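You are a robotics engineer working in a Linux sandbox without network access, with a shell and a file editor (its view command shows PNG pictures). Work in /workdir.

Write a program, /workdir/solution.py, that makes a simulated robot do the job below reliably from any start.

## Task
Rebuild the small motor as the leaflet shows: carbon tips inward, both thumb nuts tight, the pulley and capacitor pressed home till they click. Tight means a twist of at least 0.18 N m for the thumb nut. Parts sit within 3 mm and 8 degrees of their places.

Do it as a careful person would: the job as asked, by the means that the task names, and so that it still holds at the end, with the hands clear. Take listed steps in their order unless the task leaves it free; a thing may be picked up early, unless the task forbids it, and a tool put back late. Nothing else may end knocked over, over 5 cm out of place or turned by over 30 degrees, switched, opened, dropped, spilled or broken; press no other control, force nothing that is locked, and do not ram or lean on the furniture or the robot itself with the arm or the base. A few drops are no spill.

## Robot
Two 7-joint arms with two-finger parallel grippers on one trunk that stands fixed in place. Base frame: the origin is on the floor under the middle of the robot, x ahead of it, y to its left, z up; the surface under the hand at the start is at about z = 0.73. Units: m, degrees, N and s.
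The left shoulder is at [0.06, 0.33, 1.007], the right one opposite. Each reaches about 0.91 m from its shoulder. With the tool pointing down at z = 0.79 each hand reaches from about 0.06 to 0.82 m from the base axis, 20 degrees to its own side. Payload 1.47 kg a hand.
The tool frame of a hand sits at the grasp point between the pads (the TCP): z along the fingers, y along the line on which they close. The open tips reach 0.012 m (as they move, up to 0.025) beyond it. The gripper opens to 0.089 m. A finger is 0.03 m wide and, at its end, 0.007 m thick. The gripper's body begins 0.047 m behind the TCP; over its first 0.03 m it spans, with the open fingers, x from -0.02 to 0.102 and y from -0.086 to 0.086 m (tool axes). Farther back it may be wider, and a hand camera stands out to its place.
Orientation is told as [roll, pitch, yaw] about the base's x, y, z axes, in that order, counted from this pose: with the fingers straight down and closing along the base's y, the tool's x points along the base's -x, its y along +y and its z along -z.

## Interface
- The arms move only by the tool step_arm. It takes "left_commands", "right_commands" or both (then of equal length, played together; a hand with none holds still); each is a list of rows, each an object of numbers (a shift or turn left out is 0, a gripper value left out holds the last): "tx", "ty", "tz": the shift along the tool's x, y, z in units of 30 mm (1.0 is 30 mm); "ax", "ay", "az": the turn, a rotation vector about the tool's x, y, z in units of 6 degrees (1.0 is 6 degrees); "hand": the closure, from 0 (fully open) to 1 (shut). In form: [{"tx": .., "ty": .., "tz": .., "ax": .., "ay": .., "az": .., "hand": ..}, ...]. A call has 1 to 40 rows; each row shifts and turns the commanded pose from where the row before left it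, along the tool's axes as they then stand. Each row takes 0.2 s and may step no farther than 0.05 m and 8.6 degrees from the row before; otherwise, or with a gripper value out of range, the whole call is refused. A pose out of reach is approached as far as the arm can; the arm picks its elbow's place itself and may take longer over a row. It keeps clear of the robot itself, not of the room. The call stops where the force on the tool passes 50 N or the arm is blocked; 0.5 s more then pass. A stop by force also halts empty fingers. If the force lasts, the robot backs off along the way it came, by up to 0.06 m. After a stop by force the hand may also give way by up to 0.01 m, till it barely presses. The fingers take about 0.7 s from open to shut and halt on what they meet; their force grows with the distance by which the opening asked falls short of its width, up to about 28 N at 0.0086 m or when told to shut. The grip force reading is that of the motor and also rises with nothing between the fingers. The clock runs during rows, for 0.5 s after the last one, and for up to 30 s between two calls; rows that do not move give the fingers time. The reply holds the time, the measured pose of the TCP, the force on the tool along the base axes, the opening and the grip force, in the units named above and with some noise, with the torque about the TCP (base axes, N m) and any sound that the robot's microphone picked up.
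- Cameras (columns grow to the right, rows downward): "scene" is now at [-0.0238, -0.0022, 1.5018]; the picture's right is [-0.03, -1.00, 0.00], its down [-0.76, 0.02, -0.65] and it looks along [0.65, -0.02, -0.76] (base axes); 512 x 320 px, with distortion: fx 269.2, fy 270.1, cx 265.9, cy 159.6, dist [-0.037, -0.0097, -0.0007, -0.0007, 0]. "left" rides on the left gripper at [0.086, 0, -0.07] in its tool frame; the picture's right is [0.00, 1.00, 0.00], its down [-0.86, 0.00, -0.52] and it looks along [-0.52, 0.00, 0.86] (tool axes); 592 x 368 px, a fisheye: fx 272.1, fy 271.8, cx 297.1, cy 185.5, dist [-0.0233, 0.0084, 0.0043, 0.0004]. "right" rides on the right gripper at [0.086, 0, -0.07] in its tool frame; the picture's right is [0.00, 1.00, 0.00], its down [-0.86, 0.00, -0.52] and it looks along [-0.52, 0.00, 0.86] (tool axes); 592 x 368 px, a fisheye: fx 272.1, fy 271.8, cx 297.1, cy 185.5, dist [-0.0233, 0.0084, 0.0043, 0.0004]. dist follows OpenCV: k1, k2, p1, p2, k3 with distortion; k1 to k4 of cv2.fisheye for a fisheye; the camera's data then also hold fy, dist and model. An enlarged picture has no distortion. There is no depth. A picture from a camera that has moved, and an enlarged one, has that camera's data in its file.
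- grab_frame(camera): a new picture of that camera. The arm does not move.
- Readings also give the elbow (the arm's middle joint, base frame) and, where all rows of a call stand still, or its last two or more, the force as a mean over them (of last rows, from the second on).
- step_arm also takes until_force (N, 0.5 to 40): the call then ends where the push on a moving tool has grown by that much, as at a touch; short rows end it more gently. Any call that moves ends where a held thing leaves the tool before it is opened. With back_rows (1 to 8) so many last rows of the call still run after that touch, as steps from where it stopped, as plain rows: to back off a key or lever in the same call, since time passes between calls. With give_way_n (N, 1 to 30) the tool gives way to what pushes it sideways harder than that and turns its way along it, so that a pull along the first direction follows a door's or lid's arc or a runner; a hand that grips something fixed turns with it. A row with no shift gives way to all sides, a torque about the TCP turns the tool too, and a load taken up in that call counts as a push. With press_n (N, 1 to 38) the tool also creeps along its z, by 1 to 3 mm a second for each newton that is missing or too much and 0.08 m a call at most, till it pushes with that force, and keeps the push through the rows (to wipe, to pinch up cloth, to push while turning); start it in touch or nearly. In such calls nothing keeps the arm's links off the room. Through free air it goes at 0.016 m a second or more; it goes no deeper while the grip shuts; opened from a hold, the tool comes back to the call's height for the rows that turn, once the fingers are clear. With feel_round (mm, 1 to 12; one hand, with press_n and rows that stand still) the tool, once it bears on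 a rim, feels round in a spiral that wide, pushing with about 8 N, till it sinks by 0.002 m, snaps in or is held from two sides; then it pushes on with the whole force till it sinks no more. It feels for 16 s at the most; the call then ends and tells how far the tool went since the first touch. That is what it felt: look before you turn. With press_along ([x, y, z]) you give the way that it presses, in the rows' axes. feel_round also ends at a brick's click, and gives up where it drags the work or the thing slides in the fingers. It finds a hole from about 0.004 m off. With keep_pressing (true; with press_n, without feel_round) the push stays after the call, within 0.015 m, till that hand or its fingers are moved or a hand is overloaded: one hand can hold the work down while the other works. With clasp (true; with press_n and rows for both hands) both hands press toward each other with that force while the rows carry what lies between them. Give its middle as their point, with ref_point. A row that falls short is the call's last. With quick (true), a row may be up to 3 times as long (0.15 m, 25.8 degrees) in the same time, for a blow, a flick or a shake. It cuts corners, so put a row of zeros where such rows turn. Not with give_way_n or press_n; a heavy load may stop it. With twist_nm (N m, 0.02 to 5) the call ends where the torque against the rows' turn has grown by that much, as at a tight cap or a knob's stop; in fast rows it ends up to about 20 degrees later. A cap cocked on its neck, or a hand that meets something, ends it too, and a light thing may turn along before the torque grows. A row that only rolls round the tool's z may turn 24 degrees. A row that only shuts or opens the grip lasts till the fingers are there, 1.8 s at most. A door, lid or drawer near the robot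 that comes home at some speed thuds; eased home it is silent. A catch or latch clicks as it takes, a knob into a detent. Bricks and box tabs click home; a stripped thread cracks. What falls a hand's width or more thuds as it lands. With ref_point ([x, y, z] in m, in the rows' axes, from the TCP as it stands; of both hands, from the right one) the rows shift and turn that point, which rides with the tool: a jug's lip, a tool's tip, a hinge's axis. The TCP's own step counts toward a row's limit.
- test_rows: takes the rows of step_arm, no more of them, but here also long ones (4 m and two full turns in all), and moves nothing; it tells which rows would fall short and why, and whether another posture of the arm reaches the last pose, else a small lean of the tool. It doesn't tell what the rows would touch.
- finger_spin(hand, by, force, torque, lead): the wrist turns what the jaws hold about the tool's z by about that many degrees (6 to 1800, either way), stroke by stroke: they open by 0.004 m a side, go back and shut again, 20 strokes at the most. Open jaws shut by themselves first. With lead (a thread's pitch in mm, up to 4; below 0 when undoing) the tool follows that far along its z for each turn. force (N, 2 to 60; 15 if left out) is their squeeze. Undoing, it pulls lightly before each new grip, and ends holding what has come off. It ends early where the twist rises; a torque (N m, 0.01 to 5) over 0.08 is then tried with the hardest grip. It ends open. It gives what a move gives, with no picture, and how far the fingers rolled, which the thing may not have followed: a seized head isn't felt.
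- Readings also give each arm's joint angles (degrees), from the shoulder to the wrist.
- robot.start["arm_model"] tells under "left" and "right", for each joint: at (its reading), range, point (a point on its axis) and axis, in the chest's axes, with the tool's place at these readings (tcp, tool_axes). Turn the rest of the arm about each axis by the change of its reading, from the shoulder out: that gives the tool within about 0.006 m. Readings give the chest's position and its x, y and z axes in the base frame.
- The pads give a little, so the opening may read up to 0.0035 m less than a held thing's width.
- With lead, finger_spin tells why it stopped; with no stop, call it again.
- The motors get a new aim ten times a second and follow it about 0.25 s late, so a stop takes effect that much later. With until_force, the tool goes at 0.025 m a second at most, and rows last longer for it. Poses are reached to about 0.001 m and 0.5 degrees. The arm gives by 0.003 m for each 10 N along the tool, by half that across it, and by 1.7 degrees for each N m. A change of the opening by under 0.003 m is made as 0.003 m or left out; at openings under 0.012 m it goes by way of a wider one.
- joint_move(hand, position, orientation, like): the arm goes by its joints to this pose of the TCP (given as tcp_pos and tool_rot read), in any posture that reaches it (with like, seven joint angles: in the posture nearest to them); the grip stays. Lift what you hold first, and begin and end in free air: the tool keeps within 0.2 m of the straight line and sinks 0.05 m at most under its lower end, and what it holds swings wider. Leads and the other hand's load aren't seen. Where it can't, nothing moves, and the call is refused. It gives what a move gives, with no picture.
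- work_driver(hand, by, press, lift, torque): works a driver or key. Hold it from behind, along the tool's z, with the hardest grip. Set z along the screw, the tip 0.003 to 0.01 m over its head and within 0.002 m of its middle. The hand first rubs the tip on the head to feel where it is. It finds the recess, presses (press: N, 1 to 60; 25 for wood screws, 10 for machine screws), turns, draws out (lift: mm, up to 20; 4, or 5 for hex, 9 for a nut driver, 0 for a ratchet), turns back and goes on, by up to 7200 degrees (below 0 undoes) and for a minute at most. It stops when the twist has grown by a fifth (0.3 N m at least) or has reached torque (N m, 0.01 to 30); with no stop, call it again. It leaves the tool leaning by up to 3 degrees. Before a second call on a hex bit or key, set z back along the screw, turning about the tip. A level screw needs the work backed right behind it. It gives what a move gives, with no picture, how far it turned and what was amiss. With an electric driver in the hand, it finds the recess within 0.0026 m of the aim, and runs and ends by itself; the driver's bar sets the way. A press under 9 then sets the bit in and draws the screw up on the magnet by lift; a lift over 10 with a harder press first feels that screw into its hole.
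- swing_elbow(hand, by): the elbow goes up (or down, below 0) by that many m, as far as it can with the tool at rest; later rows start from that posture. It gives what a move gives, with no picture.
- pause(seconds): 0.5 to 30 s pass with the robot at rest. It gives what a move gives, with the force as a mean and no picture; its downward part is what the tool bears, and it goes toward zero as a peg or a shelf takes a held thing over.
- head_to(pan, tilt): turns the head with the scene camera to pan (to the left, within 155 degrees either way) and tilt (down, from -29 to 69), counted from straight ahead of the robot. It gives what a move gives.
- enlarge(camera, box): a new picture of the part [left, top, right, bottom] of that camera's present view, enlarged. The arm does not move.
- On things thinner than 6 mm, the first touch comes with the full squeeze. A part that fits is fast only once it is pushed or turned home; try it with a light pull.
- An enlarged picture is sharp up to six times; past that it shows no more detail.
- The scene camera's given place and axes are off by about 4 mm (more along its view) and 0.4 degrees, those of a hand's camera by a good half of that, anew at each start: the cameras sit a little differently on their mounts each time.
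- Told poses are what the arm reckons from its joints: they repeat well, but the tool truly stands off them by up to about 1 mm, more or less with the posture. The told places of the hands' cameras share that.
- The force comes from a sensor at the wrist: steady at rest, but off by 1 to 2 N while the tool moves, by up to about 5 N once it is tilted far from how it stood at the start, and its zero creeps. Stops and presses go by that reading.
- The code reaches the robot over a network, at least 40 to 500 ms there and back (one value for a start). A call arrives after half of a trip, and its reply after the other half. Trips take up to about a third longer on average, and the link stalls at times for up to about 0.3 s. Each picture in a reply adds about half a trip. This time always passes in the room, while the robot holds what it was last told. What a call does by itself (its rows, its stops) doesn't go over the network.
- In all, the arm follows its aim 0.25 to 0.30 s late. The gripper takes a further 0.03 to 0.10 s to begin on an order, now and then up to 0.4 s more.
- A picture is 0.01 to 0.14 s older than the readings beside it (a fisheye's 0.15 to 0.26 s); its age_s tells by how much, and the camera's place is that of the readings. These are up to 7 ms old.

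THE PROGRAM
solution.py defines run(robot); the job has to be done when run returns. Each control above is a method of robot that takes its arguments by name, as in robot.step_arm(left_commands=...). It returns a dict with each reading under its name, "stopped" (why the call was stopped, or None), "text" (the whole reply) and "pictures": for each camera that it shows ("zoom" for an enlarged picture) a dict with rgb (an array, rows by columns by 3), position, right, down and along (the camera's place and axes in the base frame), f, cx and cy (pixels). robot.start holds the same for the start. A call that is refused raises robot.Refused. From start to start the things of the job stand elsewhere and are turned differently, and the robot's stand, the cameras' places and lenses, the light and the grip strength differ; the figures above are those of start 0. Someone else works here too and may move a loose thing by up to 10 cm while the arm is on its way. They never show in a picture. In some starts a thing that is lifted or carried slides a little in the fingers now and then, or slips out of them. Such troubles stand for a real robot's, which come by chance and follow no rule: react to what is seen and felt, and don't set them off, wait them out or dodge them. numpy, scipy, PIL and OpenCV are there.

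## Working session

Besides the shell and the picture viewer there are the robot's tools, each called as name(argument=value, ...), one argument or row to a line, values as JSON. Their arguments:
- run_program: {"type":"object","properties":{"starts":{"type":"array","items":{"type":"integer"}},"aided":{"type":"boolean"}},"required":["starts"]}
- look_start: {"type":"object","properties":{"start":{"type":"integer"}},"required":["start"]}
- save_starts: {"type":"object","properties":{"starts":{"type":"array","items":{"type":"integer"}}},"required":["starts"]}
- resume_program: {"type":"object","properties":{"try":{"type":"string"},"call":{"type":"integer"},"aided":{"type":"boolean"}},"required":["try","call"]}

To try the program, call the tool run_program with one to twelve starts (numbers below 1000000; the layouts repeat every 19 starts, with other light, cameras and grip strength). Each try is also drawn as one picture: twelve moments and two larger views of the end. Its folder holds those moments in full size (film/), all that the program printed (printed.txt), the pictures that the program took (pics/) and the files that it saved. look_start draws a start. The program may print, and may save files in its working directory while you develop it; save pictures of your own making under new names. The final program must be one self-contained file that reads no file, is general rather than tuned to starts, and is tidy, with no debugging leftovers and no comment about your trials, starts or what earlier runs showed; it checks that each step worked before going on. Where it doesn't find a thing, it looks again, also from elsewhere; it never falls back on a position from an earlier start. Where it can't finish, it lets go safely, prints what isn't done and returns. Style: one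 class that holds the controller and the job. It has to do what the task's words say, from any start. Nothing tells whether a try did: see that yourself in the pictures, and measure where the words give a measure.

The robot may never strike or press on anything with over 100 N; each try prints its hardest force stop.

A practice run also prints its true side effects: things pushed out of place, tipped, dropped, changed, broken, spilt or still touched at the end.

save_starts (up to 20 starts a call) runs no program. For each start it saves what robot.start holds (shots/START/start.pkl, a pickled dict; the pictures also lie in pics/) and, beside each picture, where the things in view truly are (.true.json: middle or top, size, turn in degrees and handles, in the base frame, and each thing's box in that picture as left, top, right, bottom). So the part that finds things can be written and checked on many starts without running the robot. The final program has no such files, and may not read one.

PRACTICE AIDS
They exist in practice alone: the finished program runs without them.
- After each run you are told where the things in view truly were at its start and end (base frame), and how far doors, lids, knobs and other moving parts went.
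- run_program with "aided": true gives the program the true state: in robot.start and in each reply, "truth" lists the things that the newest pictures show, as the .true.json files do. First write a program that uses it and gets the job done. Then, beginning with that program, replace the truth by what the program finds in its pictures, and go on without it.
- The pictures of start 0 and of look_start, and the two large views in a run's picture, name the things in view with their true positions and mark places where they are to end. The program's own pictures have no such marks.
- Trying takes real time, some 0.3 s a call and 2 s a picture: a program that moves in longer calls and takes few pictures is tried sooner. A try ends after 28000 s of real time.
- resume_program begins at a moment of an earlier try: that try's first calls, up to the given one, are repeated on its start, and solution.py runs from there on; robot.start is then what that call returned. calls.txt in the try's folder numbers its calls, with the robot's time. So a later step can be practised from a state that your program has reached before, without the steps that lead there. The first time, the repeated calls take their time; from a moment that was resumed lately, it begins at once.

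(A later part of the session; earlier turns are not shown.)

```bash
cd /workdir && sed -n 1400,1800p solution.py
```

```text
        self.head_mount = np.eye(4)
        self.fixtures, self.loose, self.built = {}, [], []
        self.prepared, self.clicked = False, False
        self.setbacks, self.misses, self.doubts = 0, [], []

    @property
    def base(self):
        return self.fixtures["base"]

    def things(self, but=None):
        return [item for item in (*self.fixtures.values(), *self.loose, *self.built) if item is not but]

    def to_do(self):
        """The places that are still empty, in the leaflet's order."""
        filled = lambda place, item: norm(carry(item.local, item.shape.middle) - carry(place.local, item.shape.middle)) < 8
        return [place for place in LEAFLET if not any(item.kind == place.kind and filled(place, item) for item in self.built)]

    # ------------------------------------------------------------ moving

    def read(self, reply):
        for name, arm in self.arms.items():
            if name + "_tcp_pos" in reply:
                R = Rotation.from_euler("xyz", reply[name + "_tool_rot"], degrees=True).as_matrix() @ FINGERS_DOWN
                arm.tool = pose(1000 * np.array(reply[name + "_tcp_pos"]), R)
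                arm.force, arm.torque = np.array(reply[name + "_force"]), np.array(reply[name + "_torque"])
                arm.width, arm.joints = 1000 * reply[name + "_grip_width"], reply[name + "_joint angles"]

    def call(self, control, **arguments):
        try:
            reply = getattr(self.robot, control)(**arguments)
        except self.robot.Refused as refusal:
            raise RuntimeError(f"{control} was refused: {refusal}") from refusal
        self.read(reply)
        self.clicked = (self.clicked or "snap" in reply["text"]) and "pop" not in reply["text"]
        return reply

    def drive(self, arm, poses, **options):
        """Take the tool through the poses, one a row; gives the last reply."""
        arm.parked = False
        for first in range(0, len(poses), 40):
            some = poses[first:first + 40]
            reply = self.call("step_arm", **{arm.name + "_commands": rows_through([arm.aim] + some, arm.opening)}, **options)
            if reply["stopped"] or "out of reach" in reply["text"]:
                arm.aim = arm.tool
                break
            arm.aim = some[-1]
        return reply

    def glide(self, arm, goal, stride=40, still=0):
        """Go straight to the goal, through free air."""
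        if not self.follow(arm, between(arm.aim, goal, stride), still):
            raise RuntimeError(f"the {arm.name} hand does not reach where it should")

    def follow(self, arm, poses, still):
        """Pass through the poses in free air, and after still rows learn from where the tool rests; whether it gets there."""
        stopped = self.drive(arm, poses + poses[-1:] * still)["stopped"]
        if stopped:
            raise RuntimeError(f"the {arm.name} hand was stopped: {stopped}")
        arrived = arm.aim is not arm.tool
        if arrived and still:
            arm.aim = nudged(arm.aim, 0.6 * difference(arm.tool, arm.aim))
        return arrived

    def settle_at(self, arm, goal, tolerance=0.4):
        """Go to the goal, and correct for where the tool truly comes to rest."""
        for _ in range(3):
            self.glide(arm, goal, 15, still=1)
            if norm(difference(arm.tool, goal)[:3] * (1, 1, 0.5)) < tolerance:
                break

    def grip(self, arm, opening):
        arm.opening = float(np.clip(opening, 0, WIDEST))
        self.drive(arm, [arm.aim])

    def raised(self, arm, tools):
        """These poses, each as much higher as the hand, its load and the wrist need to travel safely."""
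        skyline = height_map(self.things(), (600, 0), 800, SAFE, (15, 60), 5.0)
        points = np.vstack(gripper_points(round(arm.opening)))
        if arm.load:
            points = np.vstack([points, carry(arm.load.grip, arm.load.shape.skin)])
        x, y, z = posture(arm.shoulder, tools)[0].T
        rises = np.maximum(sunk(skyline, tools, points), height_at(skyline, x, y, 1) + 50 - z)
        return [shifted(tool, max(rise, 0) * Z) for tool, rise in zip(tools, rises)]

    def travel(self, arm, goal, still=2):
        """Go to the goal, once the other hand is out of the way; an arm that gets twisted comes anew, by its joints."""
        for other in self.arms.values():
            if other is not arm and not other.parked:
                self.park(other)
        for again, detour in enumerate((carry(self.base.T, (-150 * arm.side, -70, 260)), arm.berth)):
            if self.cross(arm, goal, still) and (not twisted(arm.joints) or again and arm.load and arm.joints[1] < 60):
                return
            self.rest_at(arm, detour)
            self.swing(arm, within_reach(arm.shoulder, shifted(self.raised(arm, goal[None])[0], 55 * Z)))
        if not self.cross(arm, goal, still):
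            raise RuntimeError(f"the {arm.name} hand does not reach where it should")

    def cross(self, arm, goal, still):
        """Go straight up, across above everything, and straight down to the goal; whether the hand gets there."""
        start = arm.aim
        if norm(difference(goal, start)[:2]) < 3 and norm(difference(goal, start)[3:]) < 0.05:
            return self.follow(arm, between(start, goal, 40), still)
        first, last = (posture(arm.shoulder, tool)[2] for tool in (start, goal))
        first += 360 * round((arm.side * arm.joints[6] - first) / 360)
        count = int(max(norm(goal[:3, 3] - start[:3, 3]) / 40, (abs(last - first) + angle_between(start[:3, 2], goal[:3, 2])) / 7)) + 1
        blends = [(1 - s) * start + s * goal for s in np.linspace(0, 1, count + 1)]
        way = [tool_at(arm.shoulder, T[:3, 3], unit(T[:3, 2]), roll) for T, roll in zip(blends, np.linspace(first, last, count + 1))]
        way = self.raised(arm, np.array(way))
        heights = np.array([T[2, 3] for T in way])
        arch = np.minimum(np.maximum.accumulate(heights), np.maximum.accumulate(heights[::-1])[::-1])
        way = [shifted(T, rise * Z) for T, rise in zip(way, arch - heights)]
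        poses = [start]
        for corner in (*way, goal):
            for T in between(poses[-1], corner, 45, 8.3):
                poses += between(poses[-1], within_reach(arm.shoulder, T), 48, 8.4)
        return self.follow(arm, poses[1:], still)

    def swing(self, arm, goal):
        """Go to the goal by the joints, into the easy posture, unless there is no such way."""
        angles = Rotation.from_matrix(goal[:3, :3] @ FINGERS_DOWN).as_euler("xyz", degrees=True)
        with contextlib.suppress(RuntimeError):
            reply = self.call("joint_move", hand=arm.name, position=(goal[:3, 3] / 1000).tolist(), orientation=angles.tolist(),
                              like=easy_joints(arm.shoulder, goal))
            arm.aim = arm.tool if reply["stopped"] else goal

    def rest_at(self, arm, position):
        """Bring the hand to a place high above everything, fingers down, and straighten the arm out there."""
        goal = within_reach(arm.shoulder, tool_at(arm.shoulder, position, -Z, 0))
        if not self.cross(arm, goal, still=0) or abs(arm.joints[2]) > 20 or abs(arm.joints[4]) > 40:
            self.swing(arm, goal)

    def park(self, arm):
        """Bring the hand to its own side, out of the other's way and out of the head's view."""
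        self.rest_at(arm, arm.berth)
        arm.parked = True

    # ------------------------------------------------------------ looking

    def zoom(self, camera, box, mount):
        reply = self.call("enlarge", camera=camera, box=[int(side) for side in box])
        return read_view(reply["pictures"]["zoom"], mount, self.casts[camera])

    def look(self, arm, points):
        """A sharp view of these points from the hand's camera."""
        pixels = np.array([raw_pixel(self.lenses[arm.name], arm.tool @ CAMERA, point) for point in points])
        pixels = np.clip(pixels, 0, (592, 368))
        size = min(max(np.ptp(pixels, axis=0).max() + 16, 100), 368)
        corner = np.clip((pixels.min(0) + pixels.max(0) - size) / 2, 0, (592 - size, 368 - size))
        view = self.zoom(arm.name, [*corner, *(corner + size)], arm.mount)
        view.fingers = view.blockers = finger_planes(arm.tool, arm.width)
        return view

    def close_up(self, arm, item, margin):
        points = carry(item.T, thinned(item.shape.skin, 80))
        return self.look(arm, points + margin * unit(points - middle_of(item)))

    def seeing(self, view, item, *more):
        """The view, aware of what stands between the camera and this thing."""
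        near = [other for other in (*self.things(item), *more) if other is not item and "board" not in other.kind
                and norm(middle_of(other) - middle_of(item)) < other.shape.radius + item.shape.radius + 100]
        return SimpleNamespace(**{**vars(view), "blockers": np.concatenate([view.fingers, solids_of(near)])})

    def viewpoint(self, arm, point, yaw, lean, aside=0.0):
        """A safe pose from which the camera faces the point, or looks past it; the yaw counts from the arm's direction."""
        R = tool_frame(np.degrees(np.arctan2(*(point - arm.shoulder)[1::-1])) + 180 + yaw, lean)
        camera = pose(R=R) @ CAMERA
        tool = pose(point - camera[:3, 3] + aside * R[:, 1], R)
        rise = self.raised(arm, tool[None])[0][2, 3] - tool[2, 3]
        tool = shifted(tool, camera[:3, 2] * min(rise, 290) / camera[2, 2])
        return self.raised(arm, within_reach(arm.shoulder, tool)[None])[0]

    def slanting_viewpoint(self, arm, part, next_tool):
        """A pose from which the part shows well, on the slant, and otherwise than from the tool's next pose."""
        middle, points = middle_of(part), carry(part.T, thinned(part.shape.skin, 60))
        others = solids_of([item for item in self.things(part) if not same_place(part.shape, part.T, item.shape, item.T, Z)])
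        yaw, next_eye = posture(arm.shoulder, next_tool)[2], carry(next_tool, CAMERA[:3, 3]) + 45 * Z

        def drawbacks(choice):
            tool = self.viewpoint(arm, middle, choice[0], 31, choice[1])
            eye = carry(tool, CAMERA[:3, 3])
            crossing = max(0, -arm.side * tool[1, 3] - 150) / 50
            alike = max(0, 45 - angle_between(eye - middle, next_eye - middle)) / 12
            return (6 * hidden(points, eye, others, 1.0).mean() + abs(angle_between(eye - middle, Z) - 36) / 12 + crossing + alike
                    + abs(choice[0] - yaw) / 120 + min(strain(arm.shoulder, shifted(tool, (arm.shoulder - middle) / 500)), 20) / 2)

        yaws = np.clip(yaw, -60, 60) + np.array([0, -50, 50])
        turned, aside = sorted(itertools.product(yaws, (-210, 210)), key=drawbacks)[self.setbacks // 2 % 3]
        return self.viewpoint(arm, middle, turned, 31, aside)

    def find_fixtures(self):
        """Find the boards, the base and the leaflet from the head, turning it further if they don't show."""
        for pan, tilt in ((0, 52), (0, 42), (20, 52), (-20, 52), (0, 62)):
            self.call("head_to", pan=pan, tilt=tilt)
            view = self.zoom("scene", (0, 0, 512, 320), self.head_mount)
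            found = find_fixtures(view, TABLE)
            if found and min(score for score, _ in found.values()) > 0.5:
                self.fixtures = {name: thing(name, T) for name, (_, T) in found.items()}
                self.table, self.head = table_outline(view, TABLE), view
                return
        raise RuntimeError("the motor's base and the boards are not to be seen")

    def calibrate_hand(self, arm):
        """Learn how the hand's camera truly sits, and where the base is, from several views of the base."""
        base, sightings = self.base, []
        measure = lambda T, view: ("base", view, sharp_fit(base.shape, T, [view], belief(8, 1.5, 3), reaches=(5, 3, 2, 1.2, 0.7)))
        for yaw, lean in ((0, 31), (90, 20), (45, -5), (-45, 45), (-90, 10)):
            self.travel(arm, self.viewpoint(arm, carry(base.T, 40 * Z), yaw * arm.side, lean))
            view = self.look(arm, carry(base.T, base.shape.skin[::20] * (1.15 if sightings else 1.5)))
            spread = 12 if any(fit.support > 0.4 for _, _, fit in sightings) else 45
            rotations = [turn(Z, a) @ base.T[:3, :3] for a in range(-6, 7, 2)]
            sightings.append(measure(match_templates(base.shape, view, middle_of(base), BASE_TOP - 12, spread, rotations, 1)[0], view))
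            base.T = on_table(max((fit for _, _, fit in sightings), key=lambda fit: fit.support).T)
        for _ in range(2):
            least = max(0.4, 0.8 * np.median([fit.support for _, _, fit in sightings]))
            clear = [sighting for sighting in sightings if sighting[2].support > least]
            if len(clear) < 3:
                raise RuntimeError(f"the {arm.name} camera does not make out the base")
            arm.mount, poses = calibrate(clear, {"base": (on_table(base.T), belief((10, 10, 0.3), 0.15, 3))})
            base.T = poses["base"]
            for _, view, _ in sightings:
                view.T = view.told @ arm.mount
            sightings = [measure(base.T, view) for _, view, _ in sightings]

    def survey(self):
        """Sharp views from the head that cover the table, with both hands out of the way."""
        for arm in self.arms.values():
            if not arm.parked:
                self.park(arm)
        corners = carry(self.base.T, list(itertools.product((-600, 600), (-235, 280), (0, 60))))
        pixels = np.array([raw_pixel(self.lenses["scene"], self.head.T, corner) for corner in corners])
        low, high = np.maximum(pixels.min(0), 0), np.minimum(pixels.max(0), (512, 320))
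        size = np.array([176, 110])
        counts = np.ceil((high - low - 30) / (size - 30)).astype(int)
        corners = itertools.product(*(np.linspace(a, max(a, b), n) for a, b, n in zip(low, high - size, counts)))
        return [self.zoom("scene", (*corner, *(corner + size)), self.head_mount) for corner in corners]

    def calibrate_head(self, views):
        """Learn how the head's camera truly sits from the base, whose place the hands have measured, and the boards."""
        found, sightings = find_fixtures(self.head, TABLE), []
        for name, view in itertools.product(("base", "left board", "right board"), views):
            T = found[name][1]
            if in_frame(view, project(view, T[:3, 3])[0], 50):
                sightings.append((name, view, sharp_fit(SHAPES[name], T, [view], belief(15, 1.5, 3), reaches=(6, 4, 2.5, 1.5))))
        priors = {name: (self.fixtures[name].T, belief((30, 30, 0.3), 0.05, 5)) for name in ("left board", "right board")}
        self.head_mount, poses = calibrate([s for s in sightings if s[2].support > 0.3], {**priors, "base": (self.base.T, belief(0.4, 0.1))})
        for view in (*views, self.head):
            view.T = view.told @ self.head_mount
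        self.table = table_outline(self.head, TABLE)
        self.fixtures["leaflet"].T = find_fixtures(self.head, TABLE)["leaflet"][1]
        for name in priors:
            self.fixtures[name].T = poses[name]

    def level_at(self, points):
        """The height of the table or the board under the points."""
        boards = [self.fixtures[name].T for name in ("left board", "right board")]
        over = [(np.abs(carry(inverse(T), points)[..., :2]) < (129, 139)).all(-1) for T in boards]
        return np.select(over, [T[2, 3] for T in boards], TABLE)[()]

    def headroom(self, shape, T):
        """By how much the shape is clear of what it may lie on: the table, a board, its rails, a peg's shoulder or the motor."""
        points = carry(T, shape.skin)
        ground = self.level_at(points)
        for item in (*self.fixtures.values(), *self.built):
            for planes, corners in zip(planes_at(item.T, item.shape.planes), item.shape.corners):
                top, sides = carry(item.T, corners)[:, 2].max(), planes[np.abs(planes[:, 2]) < 0.5]
                if top < points[:, 2].min() + 9.5 and np.ptp(corners[:, :2], axis=0).max() > 9:
                    under = (sides[:, 3] - at_height(points[:, :2], top) @ sides[:, :3].T).min(1) > 1.8
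                    ground = np.where(under, np.maximum(ground, top), ground)
        return np.min(points[:, 2] - ground)

    def grounded(self, shape, T, way, snap=0.0):
        """T slid along the way till the shape is on what it lies on, if it is in that or less than snap above it."""
        gap = self.headroom(shape, T)
        return shifted(T, -gap * np.clip(way / way[2], -1.5, 1.5)) if gap < snap else T

    def find_parts(self, views, kinds, level_at, least=0.5, where=None):
        """Add to the loose parts those of these kinds that the views show; level_at gives the ground's height, where sifts places."""
        eye, screens = views[0].T[:3, 3], solids_of([self.fixtures["leaflet"], *self.built])
        close = eye[2] < self.head.T[2, 3] - 200
        allowed = where or (lambda point: within(self.table, point) > 5 and not hidden(np.array([point]), eye, screens, 3)[0])
        finds = [(thing(kind, T, score), view) for kind in kinds for view in views for score, T in
                 find_kind(SHAPES[kind], SHAPES[kind].rests if close else SHAPES[kind].usual, view, level_at, allowed)]
        self.adopt([part for part, _ in finds], eye, least)
        sure = [part for part in self.loose + self.built if part.score > SURE]
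        for kind in filter(self.lacking, kinds):
            doubtful = [(part, view) for part, view in sorted(finds, key=lambda find: -find[0].score) if part.kind == kind
                        and not any(same_place(part.shape, part.T, other.shape, other.T, eye) for other in sure)]
            self.adopt([thing(kind, T, score - 0.05) for part, view in doubtful[:6]
                        for score, T in find_leaning(part.shape, part.T, view)], eye, least)

    def adopt(self, found, eye, least):
        """Keep the best of the loose parts and these finds, as many of a kind as the motor has, and each thing once."""
        for part in found:
            part.T = self.grounded(part.shape, part.T, eye - middle_of(part), -2.5)
            doubts = [doubt for kind, point, doubt in self.doubts if kind == part.kind and norm(middle_of(part) - point) < 20]
            part.score -= min(sum(doubts), 0.35)
        found, self.loose = [part for part in found if part.score > least] + self.loose, []
        for part in sorted(found, key=lambda part: -part.score):
            known = self.loose + self.built
            wanted = sum(other.kind == part.kind for other in known) < KINDS.count(part.kind)
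            if wanted and not any(same_place(part.shape, part.T, other.shape, other.T, eye) for other in known):
                self.loose.append(part)

    def forget(self, part):
        self.loose = [other for other in self.loose if other is not part]

    def lacking(self, kind):
        """Whether a part of this kind is neither built in nor surely seen."""
        return sum(part.kind == kind and part.score > SURE for part in self.loose + self.built) < KINDS.count(kind)

    def nearer_arm(self, point):
        return min(self.arms.values(), key=lambda arm: norm(arm.shoulder - point))

    def confirm(self, parts):
        """Inspect these loose parts, so that those which aren't there are forgotten."""
        for part in parts:
            with contextlib.suppress(RuntimeError):
                arm = self.nearer_arm(middle_of(part))
                self.inspect(arm, part, tool_at(arm.shoulder, middle_of(part), -Z, 0))

    def seek(self, kind, view, level_at, least, where=None):
        """Add the parts of this kind that a hand's view shows and a closer look bears out; whether none is lacking then."""
        known = list(self.loose)
        self.find_parts([view], [kind], level_at, least, where)
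        self.confirm([part for part in self.loose if not any(part is other for other in known)])
        return not self.lacking(kind)

    def search_motor(self, place):
        """Look from both sides for a part that has come to lie in its place, askew on it, or on the base."""
        part = thing(place.kind, self.base.T @ place.local)
        for arm in self.arms.values():
            self.travel(arm, self.slanting_viewpoint(arm, part, tool_at(arm.shoulder, middle_of(part), -Z, 0)))
            view = self.seeing(self.register(arm), part)
            part.local, part.T = place.local, self.base.T @ place.local
            if not place.fastening and sits_at(part.shape, part.T, [view]) and self.seated(arm, part):
                return self.enter(part)
            fit = locate(part.shape, shifted(part.T, 3 * Z), view, 15)
            if fit.score > 0.95 and not self.has_twin(part, fit.T):
                return self.loose.append(thing(place.kind, fit.T, fit.score))
            for level in {self.base.T[2, 3], part.T[2, 3]}:
                if self.seek(place.kind, view, lambda point: level, 0.8, self.on_motor):
                    return

    def search_table(self, kind):
        """Look for a missing part all over the table, with the hands' cameras."""
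        for aside, back in itertools.product((0, -260, -520, 260, 520), (-100, 130)):
            point = carry(self.base.T, (aside, back, 0))
            arm = self.nearer_arm(point)
            self.travel(arm, self.viewpoint(arm, point, 0, 31))
            if self.seek(kind, self.look(arm, point + at_height(circle_points(220, n=8), 0)), self.level_at, 0.62):
                return

    def has_twin(self, part, T):
        """Whether another part of this kind is known to be at T."""
        return any(item.kind == part.kind and norm(middle_of(item) - carry(T, part.shape.middle)) < 12 for item in self.things(part))

    def note(self, part, fit, view, afresh=False):
        """Take a fit into what is known of a loose part: afresh, that is only about how high it lies."""
        shape, centre = part.shape, pose(part.shape.middle)
        if afresh:
            before, known = shifted(fit.T, (foot(shape, part.T) + 3 - foot(shape, fit.T)) * Z), belief((50, 50, 4), 30)
        else:
            before, known = part.T, loosened(part.information, np.linalg.inv(belief(0.5, 0.4)))
        T, part.information = merged(fit.T @ centre, trusted(shape, fit, view, 0.03 if afresh else 0.012), before @ centre, known)
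        T = T @ inverse(centre)
        level = levelled(shape, T)
        if not self.on_motor(middle_of(part)):
            T = self.grounded(shape, level, np.linalg.inv(part.information)[:3, 2], 3.5 * (level is not T))
        part.T, part.score = T, fit.score

    def inspect(self, arm, part, next_tool):
        """Look at a loose part on the slant, to see how it lies."""
        middle = middle_of(part)
        self.travel(arm, self.slanting_viewpoint(arm, part, next_tool))
        view = self.seeing(self.look(arm, middle + at_height(circle_points(part.shape.radius + 45, n=8), 0)), part)
        fit = locate(part.shape, part.T, view, 16)
        if fit.score < 0.85:
            farther = locate(part.shape, part.T, view, 45)
            fit = farther if farther.score > max(fit.score, 0.75) + 0.1 and not self.has_twin(part, farther.T) else fit
        if fit.score < 0.75:
            self.doubts.append((part.kind, middle, min(0.8 - fit.score, 0.3)))
            self.forget(part)
            raise RuntimeError(f"the {part.kind} is not where it was")
        self.note(part, fit, view, afresh=True)

    def sight(self, arm):
        """Measure how the held part sits in the fingers."""
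        part = arm.load
        if not self.holds(arm):
            raise RuntimeError(f"the {part.kind} has slipped out of the fingers")
        part.T, pinch, centre = arm.tool @ part.grip, arm.tool @ part.pinch, pose(part.shape.middle)
        view = self.seeing(self.close_up(arm, part, 8), part)
        fit = fit_held(part.shape, part.T, view, pinch)
        if fit.support < 0.35:
            raise RuntimeError(f"the {part.kind} does not show in the fingers")
        seen, taken = (fit.T @ centre, trusted(part.shape, fit, view, 0.012)), arm.tool @ part.taken @ centre
        known = belief_about(pinch, taken, (1.5, 0.5, 0.6), (0.7, 4, 0.7))
        if surprise(*seen, taken, known) > 3.5:
            known = belief_about(pinch, taken, (8, 0.5, 8), (1.5, 20, 1.5))
        part.T = merged(*seen, taken, known)[0] @ inverse(centre)
        part.grip = inverse(arm.tool) @ part.T
```

```bash
cd /workdir && sed -n 1800,2240p solution.py
```

```text
        part.grip = inverse(arm.tool) @ part.T

    def register(self, arm):
        """Measure the base, and with it the motor; gives the view, with how well it bears the base out."""
        base, load = self.base, [arm.load] if arm.load else []
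        points = np.vstack([carry(item.T, thinned(item.shape.skin, 80)) for item in (base, *self.built)])
        view = self.look(arm, points)
        starts = [shifted(base.T, by) for by in (0 * X, 2 * X, -2 * X, 2 * Y, -2 * Y)]
        fit = self.fit_base(starts, self.seeing(view, base, *load))
        if fit.support < 0.35:
            view = self.look(arm, points + 110 * unit((points - middle_of(base)) * (1, 1, 0)))
            rotations = [turn(Z, yaw) @ base.T[:3, :3] for yaw in range(-45, 46, 3)]
            elsewhere = self.fit_base(match_templates(base.shape, view, middle_of(base), BASE_TOP - 12, 110, rotations), view)
            fit = elsewhere if elsewhere.support > max(fit.support, 0.4) else fit
        if fit.support < 0.3:
            raise RuntimeError("the base is not where it was")
        base.T, view.support = fit.T, fit.support
        for item in self.built:
            item.T = base.T @ item.local
        return view

    def fit_base(self, starts, view):
        """The first good fit of the base from these starts, or else the best."""
        fits = []
        for T in starts:
            fits.append(sharp_fit(self.base.shape, T, [view], belief((2, 2, 0.5), 0.15, 1), on_table(T), (3.0, 2.0, 1.2, 0.7, 0.5)))
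            if fits[-1].support > 0.7:
                break
        return max(fits, key=lambda fit: fit.support, default=SimpleNamespace(support=0.0))

    def seated(self, arm, part):
        """Whether the part shows at its place, from where the hand is or else on the slant; in a pocket, from both at once.

        A holder that has been jolted out of its pocket meanwhile counts as built in no longer."""
        pocketed, first = part.kind in ("holder", "bearing"), self.register(arm)
        before, part.T = self.base.T, self.base.T @ part.local
        if not pocketed and sits_at(part.shape, part.T, [self.seeing(first, part)]):
            return True
        self.travel(arm, self.slanting_viewpoint(arm, part, arm.tool))
        views = [self.register(arm)] + pocketed * [first]
        first.T, part.T = self.base.T @ inverse(before) @ first.T, self.base.T @ part.local
        sits = lambda item: sits_at(item.shape, item.T, [self.seeing(view, item, part) for view in views])
        self.built = [item for item in self.built if not item.kind == part.kind == "holder" or sits(item)]
        return sits(part)

    # ------------------------------------------------------------ planning

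    def rate(self, part, T, holds, slacks=(4.5, 2.5, 10), drop=0.0, rise=40.0, near=None):
        shoulders = {name: arm.shoulder for name, arm in self.arms.items()}
        return rate_grasps(part.kind, T, holds, self.things(part), shoulders, slacks, drop, rise, self.misses, near)

    def motor_top(self):
        return max(carry(item.T, item.shape.skin)[:, 2].max() for item in (self.base, *self.built))

    def rate_place(self, part, place, holds, drop):
        target = self.base.T @ place.local
        leaves = self.rate(part, target, holds, place.slacks, drop, self.motor_top() + 12 - target[2, 3])
        for leave in leaves:
            leave.final = True
            if place.fastening == "thread" and not spins_true(leave.hold):
                leave.cost = np.inf
        return leaves

    def free_spots(self, part):
        """Bare, flat places in front of the base and to each side of it, where the part can be set down."""
        ground = height_map(self.things(part), self.base.T[:2, 3], 750, TABLE, (0,), 5.0)
        heights = ground.layers[0].reshape(ground.size, -1)
        points = np.dstack([ground.origin + ground.cell * (np.moveaxis(np.indices(heights.shape), 0, -1) + 0.5), heights])
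        inland = np.zeros(heights.shape, np.uint8)
        cv2.fillConvexPoly(inland, np.int32((self.table[:, ::-1] - ground.origin[::-1]) / ground.cell), 1)
        flat = cv2.morphologyEx(heights, cv2.MORPH_GRADIENT, np.ones((3, 3))) < 1
        room = ground.cell * ndimage.distance_transform_edt(flat & (inland > 0) & (heights < self.level_at(points) + 1))
        merits = [np.minimum(room, 100) - 0.15 * norm(points - carry(self.base.T, seed)) for seed in ((0, -120, 0), (-300, 0, 0), (300, 0, 0))]
        best = {np.unravel_index(merit.argmax(), merit.shape) for merit in merits}
        return [points[index] for index in best if room[index] > min(part.shape.radius + 5, room.max() - 1)]

    def stops(self, part, holds):
        """The leavings for each way in which the part can rest on each free spot; a fall, a topple or a roll costs more."""
        found, shape = [], part.shape
        for spot, R in itertools.product(self.free_spots(part), attitudes(shape.rests, 45)):
            T = pose(spot - R @ shape.middle, R)
            T = shifted(T, (spot[2] - foot(shape, T)) * Z)
            rolls = part.kind not in PERIODS and abs(R[2, 2]) < 0.5
            topples = carry(T, shape.middle)[2] > spot[2] + 45 or all(angle_between(R[2], usual[2]) > 1 for usual, _ in shape.usual)
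            risk = 8 * topples + 3 * rolls * abs(R[1, 2]) * (within(self.table, spot) < 130)
            found.append(self.rate(part, T, holds, (4.5,), 10.0))
            for leave in found[-1]:
                leave.cost += risk + 0.5 * leave.lift
        return found

    def plan(self, part, place, near=None):
        """The cost, taking and leaving that best bring the part on towards its place; near is the taking planned before.

        Where no way shows, there is no leaving, and the taking is only a pose to look from."""
        holds = grasps(part.kind)
        takes, leaves = self.rate(part, part.T, holds, near=near), self.rate_place(part, place, holds, place.drop)
        best = best_pair(takes, leaves)
        if near and best[0] > REGRASP + 4:
            part.detours = part.detours or detours(self.stops(part, holds), leaves)
            best = min(best, best_pair(takes, part.detours), key=lambda pair: pair[0])
        if best[0] < np.inf:
            return best
        arm = self.nearer_arm(middle_of(part))
        return 20.0, SimpleNamespace(hand=arm.name, tool=self.viewpoint(arm, middle_of(part), 0, 10), opening=WIDEST), None

    def present_hold(self, arm):
        return SimpleNamespace(**{**vars(arm.load.hold), "T": inverse(arm.load.grip)})

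    # ------------------------------------------------------------ handling

    def holds(self, arm):
        """Whether the fingers are still kept apart by their load."""
        return arm.width > arm.opening + 3

    def hover(self, part, place, take):
        """Measure the part from above the place where it is to be taken; gives the taking and the leaving."""
        _, take, leave = self.plan(part, place, take)
        for _ in range(4):
            arm = self.arms[take.hand]
            arm.opening = take.opening
            top = carry(part.T, part.shape.skin)[:, 2].max()
            self.misses.append(take)
            self.travel(arm, shifted(take.tool, max(35, top + 35 - take.tool[2, 3]) * Z) if leave else take.tool)
            view = self.seeing(self.close_up(arm, part, 12), part)
            fit = follow_up(part.shape, part.T, view, 12)
            if fit.score < 0.7:
                break
            self.misses.pop()
            self.note(part, fit, view)
            poised, (_, take, leave) = leave is not None, self.plan(part, place, take)
            if not leave:
                raise RuntimeError(f"no way shows to take the {part.kind}")
            if poised and take.hand == arm.name and norm(difference(take.tool, arm.aim)[3:]) < 0.15:
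                return take, leave
        self.doubts.append((part.kind, middle_of(part), 0.15))
        raise RuntimeError(f"the {part.kind} does not lie as it did")

    def pick(self, part, take, leave):
        """Come down round the part and close the fingers on it."""
        arm = self.arms[take.hand]
        arm.opening = take.opening
        self.misses.append(take)
        self.settle_at(arm, shifted(take.tool, (arm.aim[2, 3] - take.tool[2, 3]) * Z), 1.0)
        near, end = shifted(take.tool, 3 * Z), shifted(take.tool, -4 * take.hold.grazing * Z)
        if self.drive(arm, between(arm.aim, near, 5) + between(near, end, 1.5), until_force=6)["stopped"]:
            if arm.tool[2, 3] > take.tool[2, 3] + 2.5:
                raise RuntimeError(f"the fingers met something on their way to the {part.kind}")
            room = -0.8 if take.hold.grazing else fingertip(take.hold.width) - fingertip(take.opening)
            self.glide(arm, shifted(arm.tool, room * Z))
        self.grip(arm, take.hold.width - (6 if take.hold.grazing else 10))
        if not -4 < arm.width - take.hold.width < 2:
            self.grip(arm, take.opening)
            raise RuntimeError(f"the fingers did not close on the {part.kind}")
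        planned, up = inverse(take.tool) @ part.T, unit(arm.tool[2, :3] * (1, 0, 1))
        leave.part, part.hold = leave.tool @ planned, take.hold
        part.grip = part.taken = shifted(planned, (inverse(arm.tool) @ take.tool)[:3, 3] * (1, 0, 1))
        part.pinch = pose(carry(inverse(take.hold.T), take.hold.pivot), np.c_[np.cross(Y, up), Y, up])
        self.misses.pop()
        self.forget(part)
        arm.load = part

    def release(self, arm, opening):
        """Stop pressing, open the fingers, and draw the hand straight up."""
        if arm.tool[2, 3] > arm.aim[2, 3] + 0.5:
            self.glide(arm, shifted(arm.aim, (arm.tool[2, 3] + 0.3 - arm.aim[2, 3]) * Z))
        self.grip(arm, opening)
        arm.load = None
        self.glide(arm, within_reach(arm.shoulder, self.raised(arm, arm.aim[None])[0]), 25, still=2)

    def set_down(self, arm, leave):
        """Lay the held part on a free spot, by feel."""
        part, near = arm.load, shifted(leave.tool, (leave.lift + 7) * Z)
        self.travel(arm, shifted(near, 30 * Z), still=1)
        self.drive(arm, between(arm.aim, near, 4) + between(near, shifted(near, -9 * Z), 1.2), until_force=4)
        part.T, held = arm.tool @ part.grip, self.holds(arm)
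        part.T = shifted(part.T, -self.headroom(part.shape, part.T) * Z)
        self.release(arm, leave.opening)
        if not held:
            raise RuntimeError(f"the {part.kind} has slipped out of the fingers")
        self.loose.append(part)

    def lower(self, arm, seat, place, end, free):
        """Lower the held part by feel towards end mm above its seat, easing it where it binds; gives how far above it stays."""
        for _ in range(4):
            heights = [arm.aim[2, 3] - seat[2, 3]]
            while len(heights) == 1 or heights[-1] > end:
                slow = any(-4 < heights[-1] - gate < 8 for gate in (*place.gates, end))
                heights.append(max(heights[-1] - (1.5 if slow else 5), end))
            stopped = self.drive(arm, [shifted(seat, height * self.base.T[:3, 2]) for height in heights[1:]], until_force=6)["stopped"]
            short = arm.tool[2, 3] - seat[2, 3]
            if not stopped or not max(place.entered, end + 1.5) < short < place.gates[0] - 7:
                break
            seat = shifted(seat, (arm.tool[:3, 3] - seat[:3, 3] + np.clip(0.15 * (arm.force - free), -0.8, 0.8)) * (1, 1, 0))
        return short

    def lookouts(self, arm, above):
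        """Poses beside this one from which the camera sees the base past the fingers, their load and the motor; the best first."""
        points, ahead = carry(self.base.T, at_height(circle_points(1, n=24) * (70, 56), 0)), unit(np.cross(above[:3, 1], -Z))

        def drawbacks(tool):
            camera, load = tool @ CAMERA, planes_at(tool @ arm.load.grip, arm.load.shape.planes)
            rows = np.array([raw_pixel(self.lenses[arm.name], camera, point)[1] for point in points])
            unseen = hidden(points, camera[:3, 3], np.concatenate([finger_planes(tool, arm.width), load])) | (np.abs(rows - 184) > 175)
            screened = unseen | hidden(points, camera[:3, 3], solids_of(self.built))
            return (max(unseen.mean(), 0.3) + 1.5 * max(screened.mean(), 0.55) + norm(tool[:3, 3] - above[:3, 3]) / 500
                    + min(strain(arm.shoulder, tool), 6) / 15)

        shifts = itertools.product((25, 60, 95, 130, 180), (0, -60, 60, -110, 110))
        return sorted((within_reach(arm.shoulder, shifted(above, np.cross(Z, ahead) * aside - ahead * back)) for back, aside in shifts),
                      key=drawbacks)

    def look_out(self, arm, above):
        """Measure the base from beside this pose, and where it shows poorly, from elsewhere."""
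        best, *others = self.lookouts(arm, above)
        self.travel(arm, best)
        with contextlib.suppress(RuntimeError):
            if self.register(arm).support > 0.4:
                return
        self.travel(arm, next(tool for tool in others if norm(tool[:3, 3] - best[:3, 3]) > 65))
        self.register(arm)

    def come_over(self, arm, leave, place):
        """Bring the held part over the motor, measure both, and plan anew if it has slid in the fingers; gives the leaving."""
        part = arm.load
        for _ in range(3):
            local = inverse(self.base.T) @ leave.part
            above = shifted(leave.tool, (self.motor_top() + 10 - foot(part.shape, leave.part)) * Z)
            self.look_out(arm, above)
            self.sight(arm)
            slid = difference(leave.tool @ part.grip @ pose(part.shape.middle), leave.part @ pose(part.shape.middle))
            if norm(slid[:3]) < 3 and norm(slid[3:]) < 0.1:
                part.local = local
                return leave
            leaves = self.rate_place(part, place, [self.present_hold(arm)], place.drop and place.drop + 3)
            leave = next(leave for leave in leaves if leave.hand == arm.name)
            if leave.cost == np.inf:
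                break
        raise RuntimeError(f"the {part.kind} has slid too far in the fingers")

    def insert(self, arm, leave, place):
        """Lower the held part onto its seat; where it balks, measure it again and try a little to one side."""
        part = arm.load
        for attempt, (ahead, aside) in enumerate(PROBES):
            if attempt:
                self.sight(arm)
            seat = self.base.T @ part.local @ inverse(part.grip)
            across = unit(seat[:3, 1] * (1, 1, 0))
            seat = shifted(seat, ahead * np.cross(across, Z) + aside * across)
            if not attempt:
                self.glide(arm, shifted(seat, (arm.aim[2, 3] - seat[2, 3]) * Z), still=1)
            poised = shifted(seat, (place.gates[0] + 6) * self.base.T[:3, 2])
            if arm.aim[2, 3] > poised[2, 3] + 15 and self.drive(arm, between(arm.aim, poised, 5), until_force=8)["stopped"]:
                break
            self.settle_at(arm, poised)
            self.clicked, free = False, arm.force
            short = self.lower(arm, seat, place, leave.lift if leave.lift > 0.5 else -2, free)
            entered = short < max(place.entered, leave.lift + 1.3, min(place.entered + 0.6 * attempt, 6.5))
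            if not self.holds(arm):
                raise RuntimeError(f"the {part.kind} has slipped out of the fingers")
            if entered and (place.fastening != "click" or self.press_home(arm, free)):
                return
            self.glide(arm, shifted(arm.aim, (seat[2, 3] + place.gates[0] + 6 - arm.aim[2, 3]) * Z), 5, still=1)
        self.misses.append(leave)
        raise RuntimeError(f"the {part.kind} does not go home")

    def press_home(self, arm, free):
        """Press the held part down; whether it has clicked, or else withstands a light pull."""
        for force in (30, 38):
            if not self.clicked:
                self.drive(arm, [arm.aim] * 10, press_n=force, press_along=(-arm.aim[2, :3]).tolist())
                arm.aim = arm.tool
        for _ in range(9):
            if self.clicked or arm.force[2] < free[2] - 6:
                return True
            self.glide(arm, shifted(arm.aim, 2 * Z))
        return False

    def stuck(self, part, place):
        """Whether the part is a bearing that has come to a halt in the mouth of its pocket."""
        off = carry(inverse(self.base.T @ place.local), middle_of(part)) - part.shape.middle
        return part.kind == "bearing" and norm(off[:2]) < 6 and off[2] < 7 and abs(part.T[2, 2]) > 0.96

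    def tamp(self, part, place):
        """Press a stuck bearing down with the fingertips; whether it then sits."""
        holds = [tamping_hold(lean) for lean in (0, 15, 30, 45, -30, -45)]
        press = min(self.rate(part, self.base.T @ place.local, holds, (0,)), key=lambda option: option.cost)
        if press.cost == np.inf:
            return False
        arm, part.local = self.arms[press.hand], place.local
        arm.opening = press.opening
        self.travel(arm, shifted(press.tool, 35 * Z))
        self.drive(arm, between(arm.aim, shifted(press.tool, -7 * Z), 2), until_force=12)
        self.release(arm, press.opening)
        return self.seated(arm, part)

    def on_thread(self, part, place):
        """Whether the part is a nut that stands on its stud already, where it can only be turned."""
        T = inverse(self.base.T @ place.local) @ part.T
        return place.fastening == "thread" and norm(T[:2, 3]) < 4 and T[2, 3] < place.entered and angle_between(T[:3, 2], Z) < 10

    def over_stud(self, arm, place, tips):
        """The tool's pose on the stud's axis, rolled as it is now, with the fingertips this far above the base."""
        upright = pose(carry(self.base.T, (*place.local[:2, 3], tips + fingertip(arm.load.hold.width))),
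                       aligning(arm.tool[:3, 2], -self.base.T[:3, 2]) @ arm.tool[:3, :3])
        return leaning_out(arm.shoulder, upright, carry(self.base.T, (*place.local[:2, 3], tips + 3)))

    def screw_down(self, arm, place):
        """Spin the nut down its stud till it is tight; whether it has made all its turns on the way."""
        rolled, stalls = 0, 0
        for call in range(8):
            astray = difference(arm.tool, self.over_stud(arm, place, 129))
            if call or norm(astray[:2]) > 1.8 or norm(astray[3:]) > 0.07:
                self.grip(arm, 34)
                self.settle_at(arm, self.over_stud(arm, place, 126 if call else 129), 0.6)
            reply = self.call("finger_spin", hand=arm.name, by=1800, force=15, torque=0.3, lead=1.0)
            arm.aim, arm.opening = arm.tool, 34
            rolled += abs(reply.get("fingers rolled", 0))
            stalls = stalls + 1 if "twist" in (reply["stopped"] or "") else 0
            if stalls > 1 or (stalls and rolled > 1900):
                return rolled > 1900
        raise RuntimeError("the nut does not come tight")

    def enter(self, part):
        part.T, part.score = self.base.T @ part.local, 1.0
        self.forget(part)
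        self.built.append(part)
        self.setbacks, self.misses = 0, []

    def put(self, arm, leave, place):
        """Set the held part in its place and fasten it if it is of that kind; whether it then sits."""
        part = arm.load
        if self.on_thread(part, place):
            part.local = place.local
        else:
            leave = self.come_over(arm, leave, place)
            self.insert(arm, leave, place)
        tight = place.fastening == "thread" and self.screw_down(arm, place)
        self.release(arm, max(leave.opening, arm.opening))
        if tight or place.fastening == "click" and self.clicked or self.seated(arm, part):
            return True
        self.misses.append(leave)
        self.loose.append(part)
        return False

    # ------------------------------------------------------------ the whole job

    def prepare(self):
        for arm in self.arms.values():
            self.park(arm)
        self.find_fixtures()
        for arm in self.arms.values():
            self.calibrate_hand(arm)
        views = self.survey()
        self.calibrate_head(views)
        self.find_parts(views, set(KINDS), self.level_at)
        self.prepared = True

    def fit(self, place):
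        """Do one step of the leaflet; the part is taken anew where it has to be held otherwise, or has come to sit askew."""
        parts = [part for part in self.loose if part.kind == place.kind]
        if not parts:
            raise RuntimeError(f"no {place.kind} is to be seen")
        part = min(parts, key=lambda part: self.plan(part, place)[0] + 20 * (part.score < SURE) - 50 * self.on_motor(middle_of(part)))
        for _ in range(6):
            _, take, _ = self.plan(part, place)
            self.inspect(self.arms[take.hand], part, take.tool)
            if self.stuck(part, place) and self.tamp(part, place):
                return self.enter(part)
            take, leave = self.hover(part, place, take)
            self.pick(part, take, leave)
            if not leave.final:
                self.set_down(self.arms[take.hand], leave)
            elif self.put(self.arms[take.hand], leave, place):
                return self.enter(part)
        raise RuntimeError(f"the {part.kind} can't be brought to sit in its place")

    def on_motor(self, point):
        return bool((np.abs(carry(inverse(self.base.T), point)[:2]) < (75, 60)).all())

    def free_hands(self):
        """Set down whatever a hand still holds."""
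        for arm in self.arms.values():
            arm.aim = arm.tool
            if arm.load and self.holds(arm):
                stops = self.stops(arm.load, [self.present_hold(arm), arm.load.hold])
                leave = min((leave for leave in itertools.chain(*stops) if leave.hand == arm.name), key=lambda leave: leave.cost)
                if leave.cost == np.inf:
                    raise RuntimeError(f"there is no room to set the {arm.load.kind} down")
                self.set_down(arm, leave)
            arm.load = None

    def recover(self):
        """After a setback: free the hands, and find anew all parts that are not where they were."""
        place = self.to_do()[0]
        self.free_hands()
        views = self.survey()
        self.loose = [part for part in self.loose if part.kind != place.kind and any(still_there(part.shape, part.T, view) for view in views)]
        self.find_parts(views, {kind for kind in KINDS if self.lacking(kind)}, self.level_at)
        self.confirm([part for part in self.loose if part.kind == place.kind and part.score < SURE + 0.12])
        if self.lacking(place.kind):
            self.search_motor(place)
        if self.lacking(place.kind):
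            self.search_table(place.kind)

    def withdraw(self):
        """Let go of any load on firm ground, and take both hands clear of the work."""
        with contextlib.suppress(*SETBACKS):
            self.free_hands()
        for arm in self.arms.values():
            with contextlib.suppress(*SETBACKS):
                if arm.load:
                    self.drive(arm, between(arm.aim, shifted(arm.aim, (TABLE - arm.aim[2, 3]) * Z), 4), until_force=5)
                    self.release(arm, arm.load.hold.width + 8)
                if not arm.parked:
                    self.park(arm)

    def run(self):
        trouble = None
        while self.to_do() and self.setbacks <= MOST_SETBACKS:
            try:
                if not self.prepared:
                    self.prepare()
                elif trouble:
                    self.recover()
                else:
                    self.fit(self.to_do()[0])
                trouble = None
            except SETBACKS as setback:
                trouble = setback
                self.setbacks += 1
        self.withdraw()
        if self.to_do():
            print(f"Not done, because {trouble}. Still to fit: {', '.join(place.kind for place in self.to_do())}.")


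def run(robot):
    MotorBuilder(robot).run()
```

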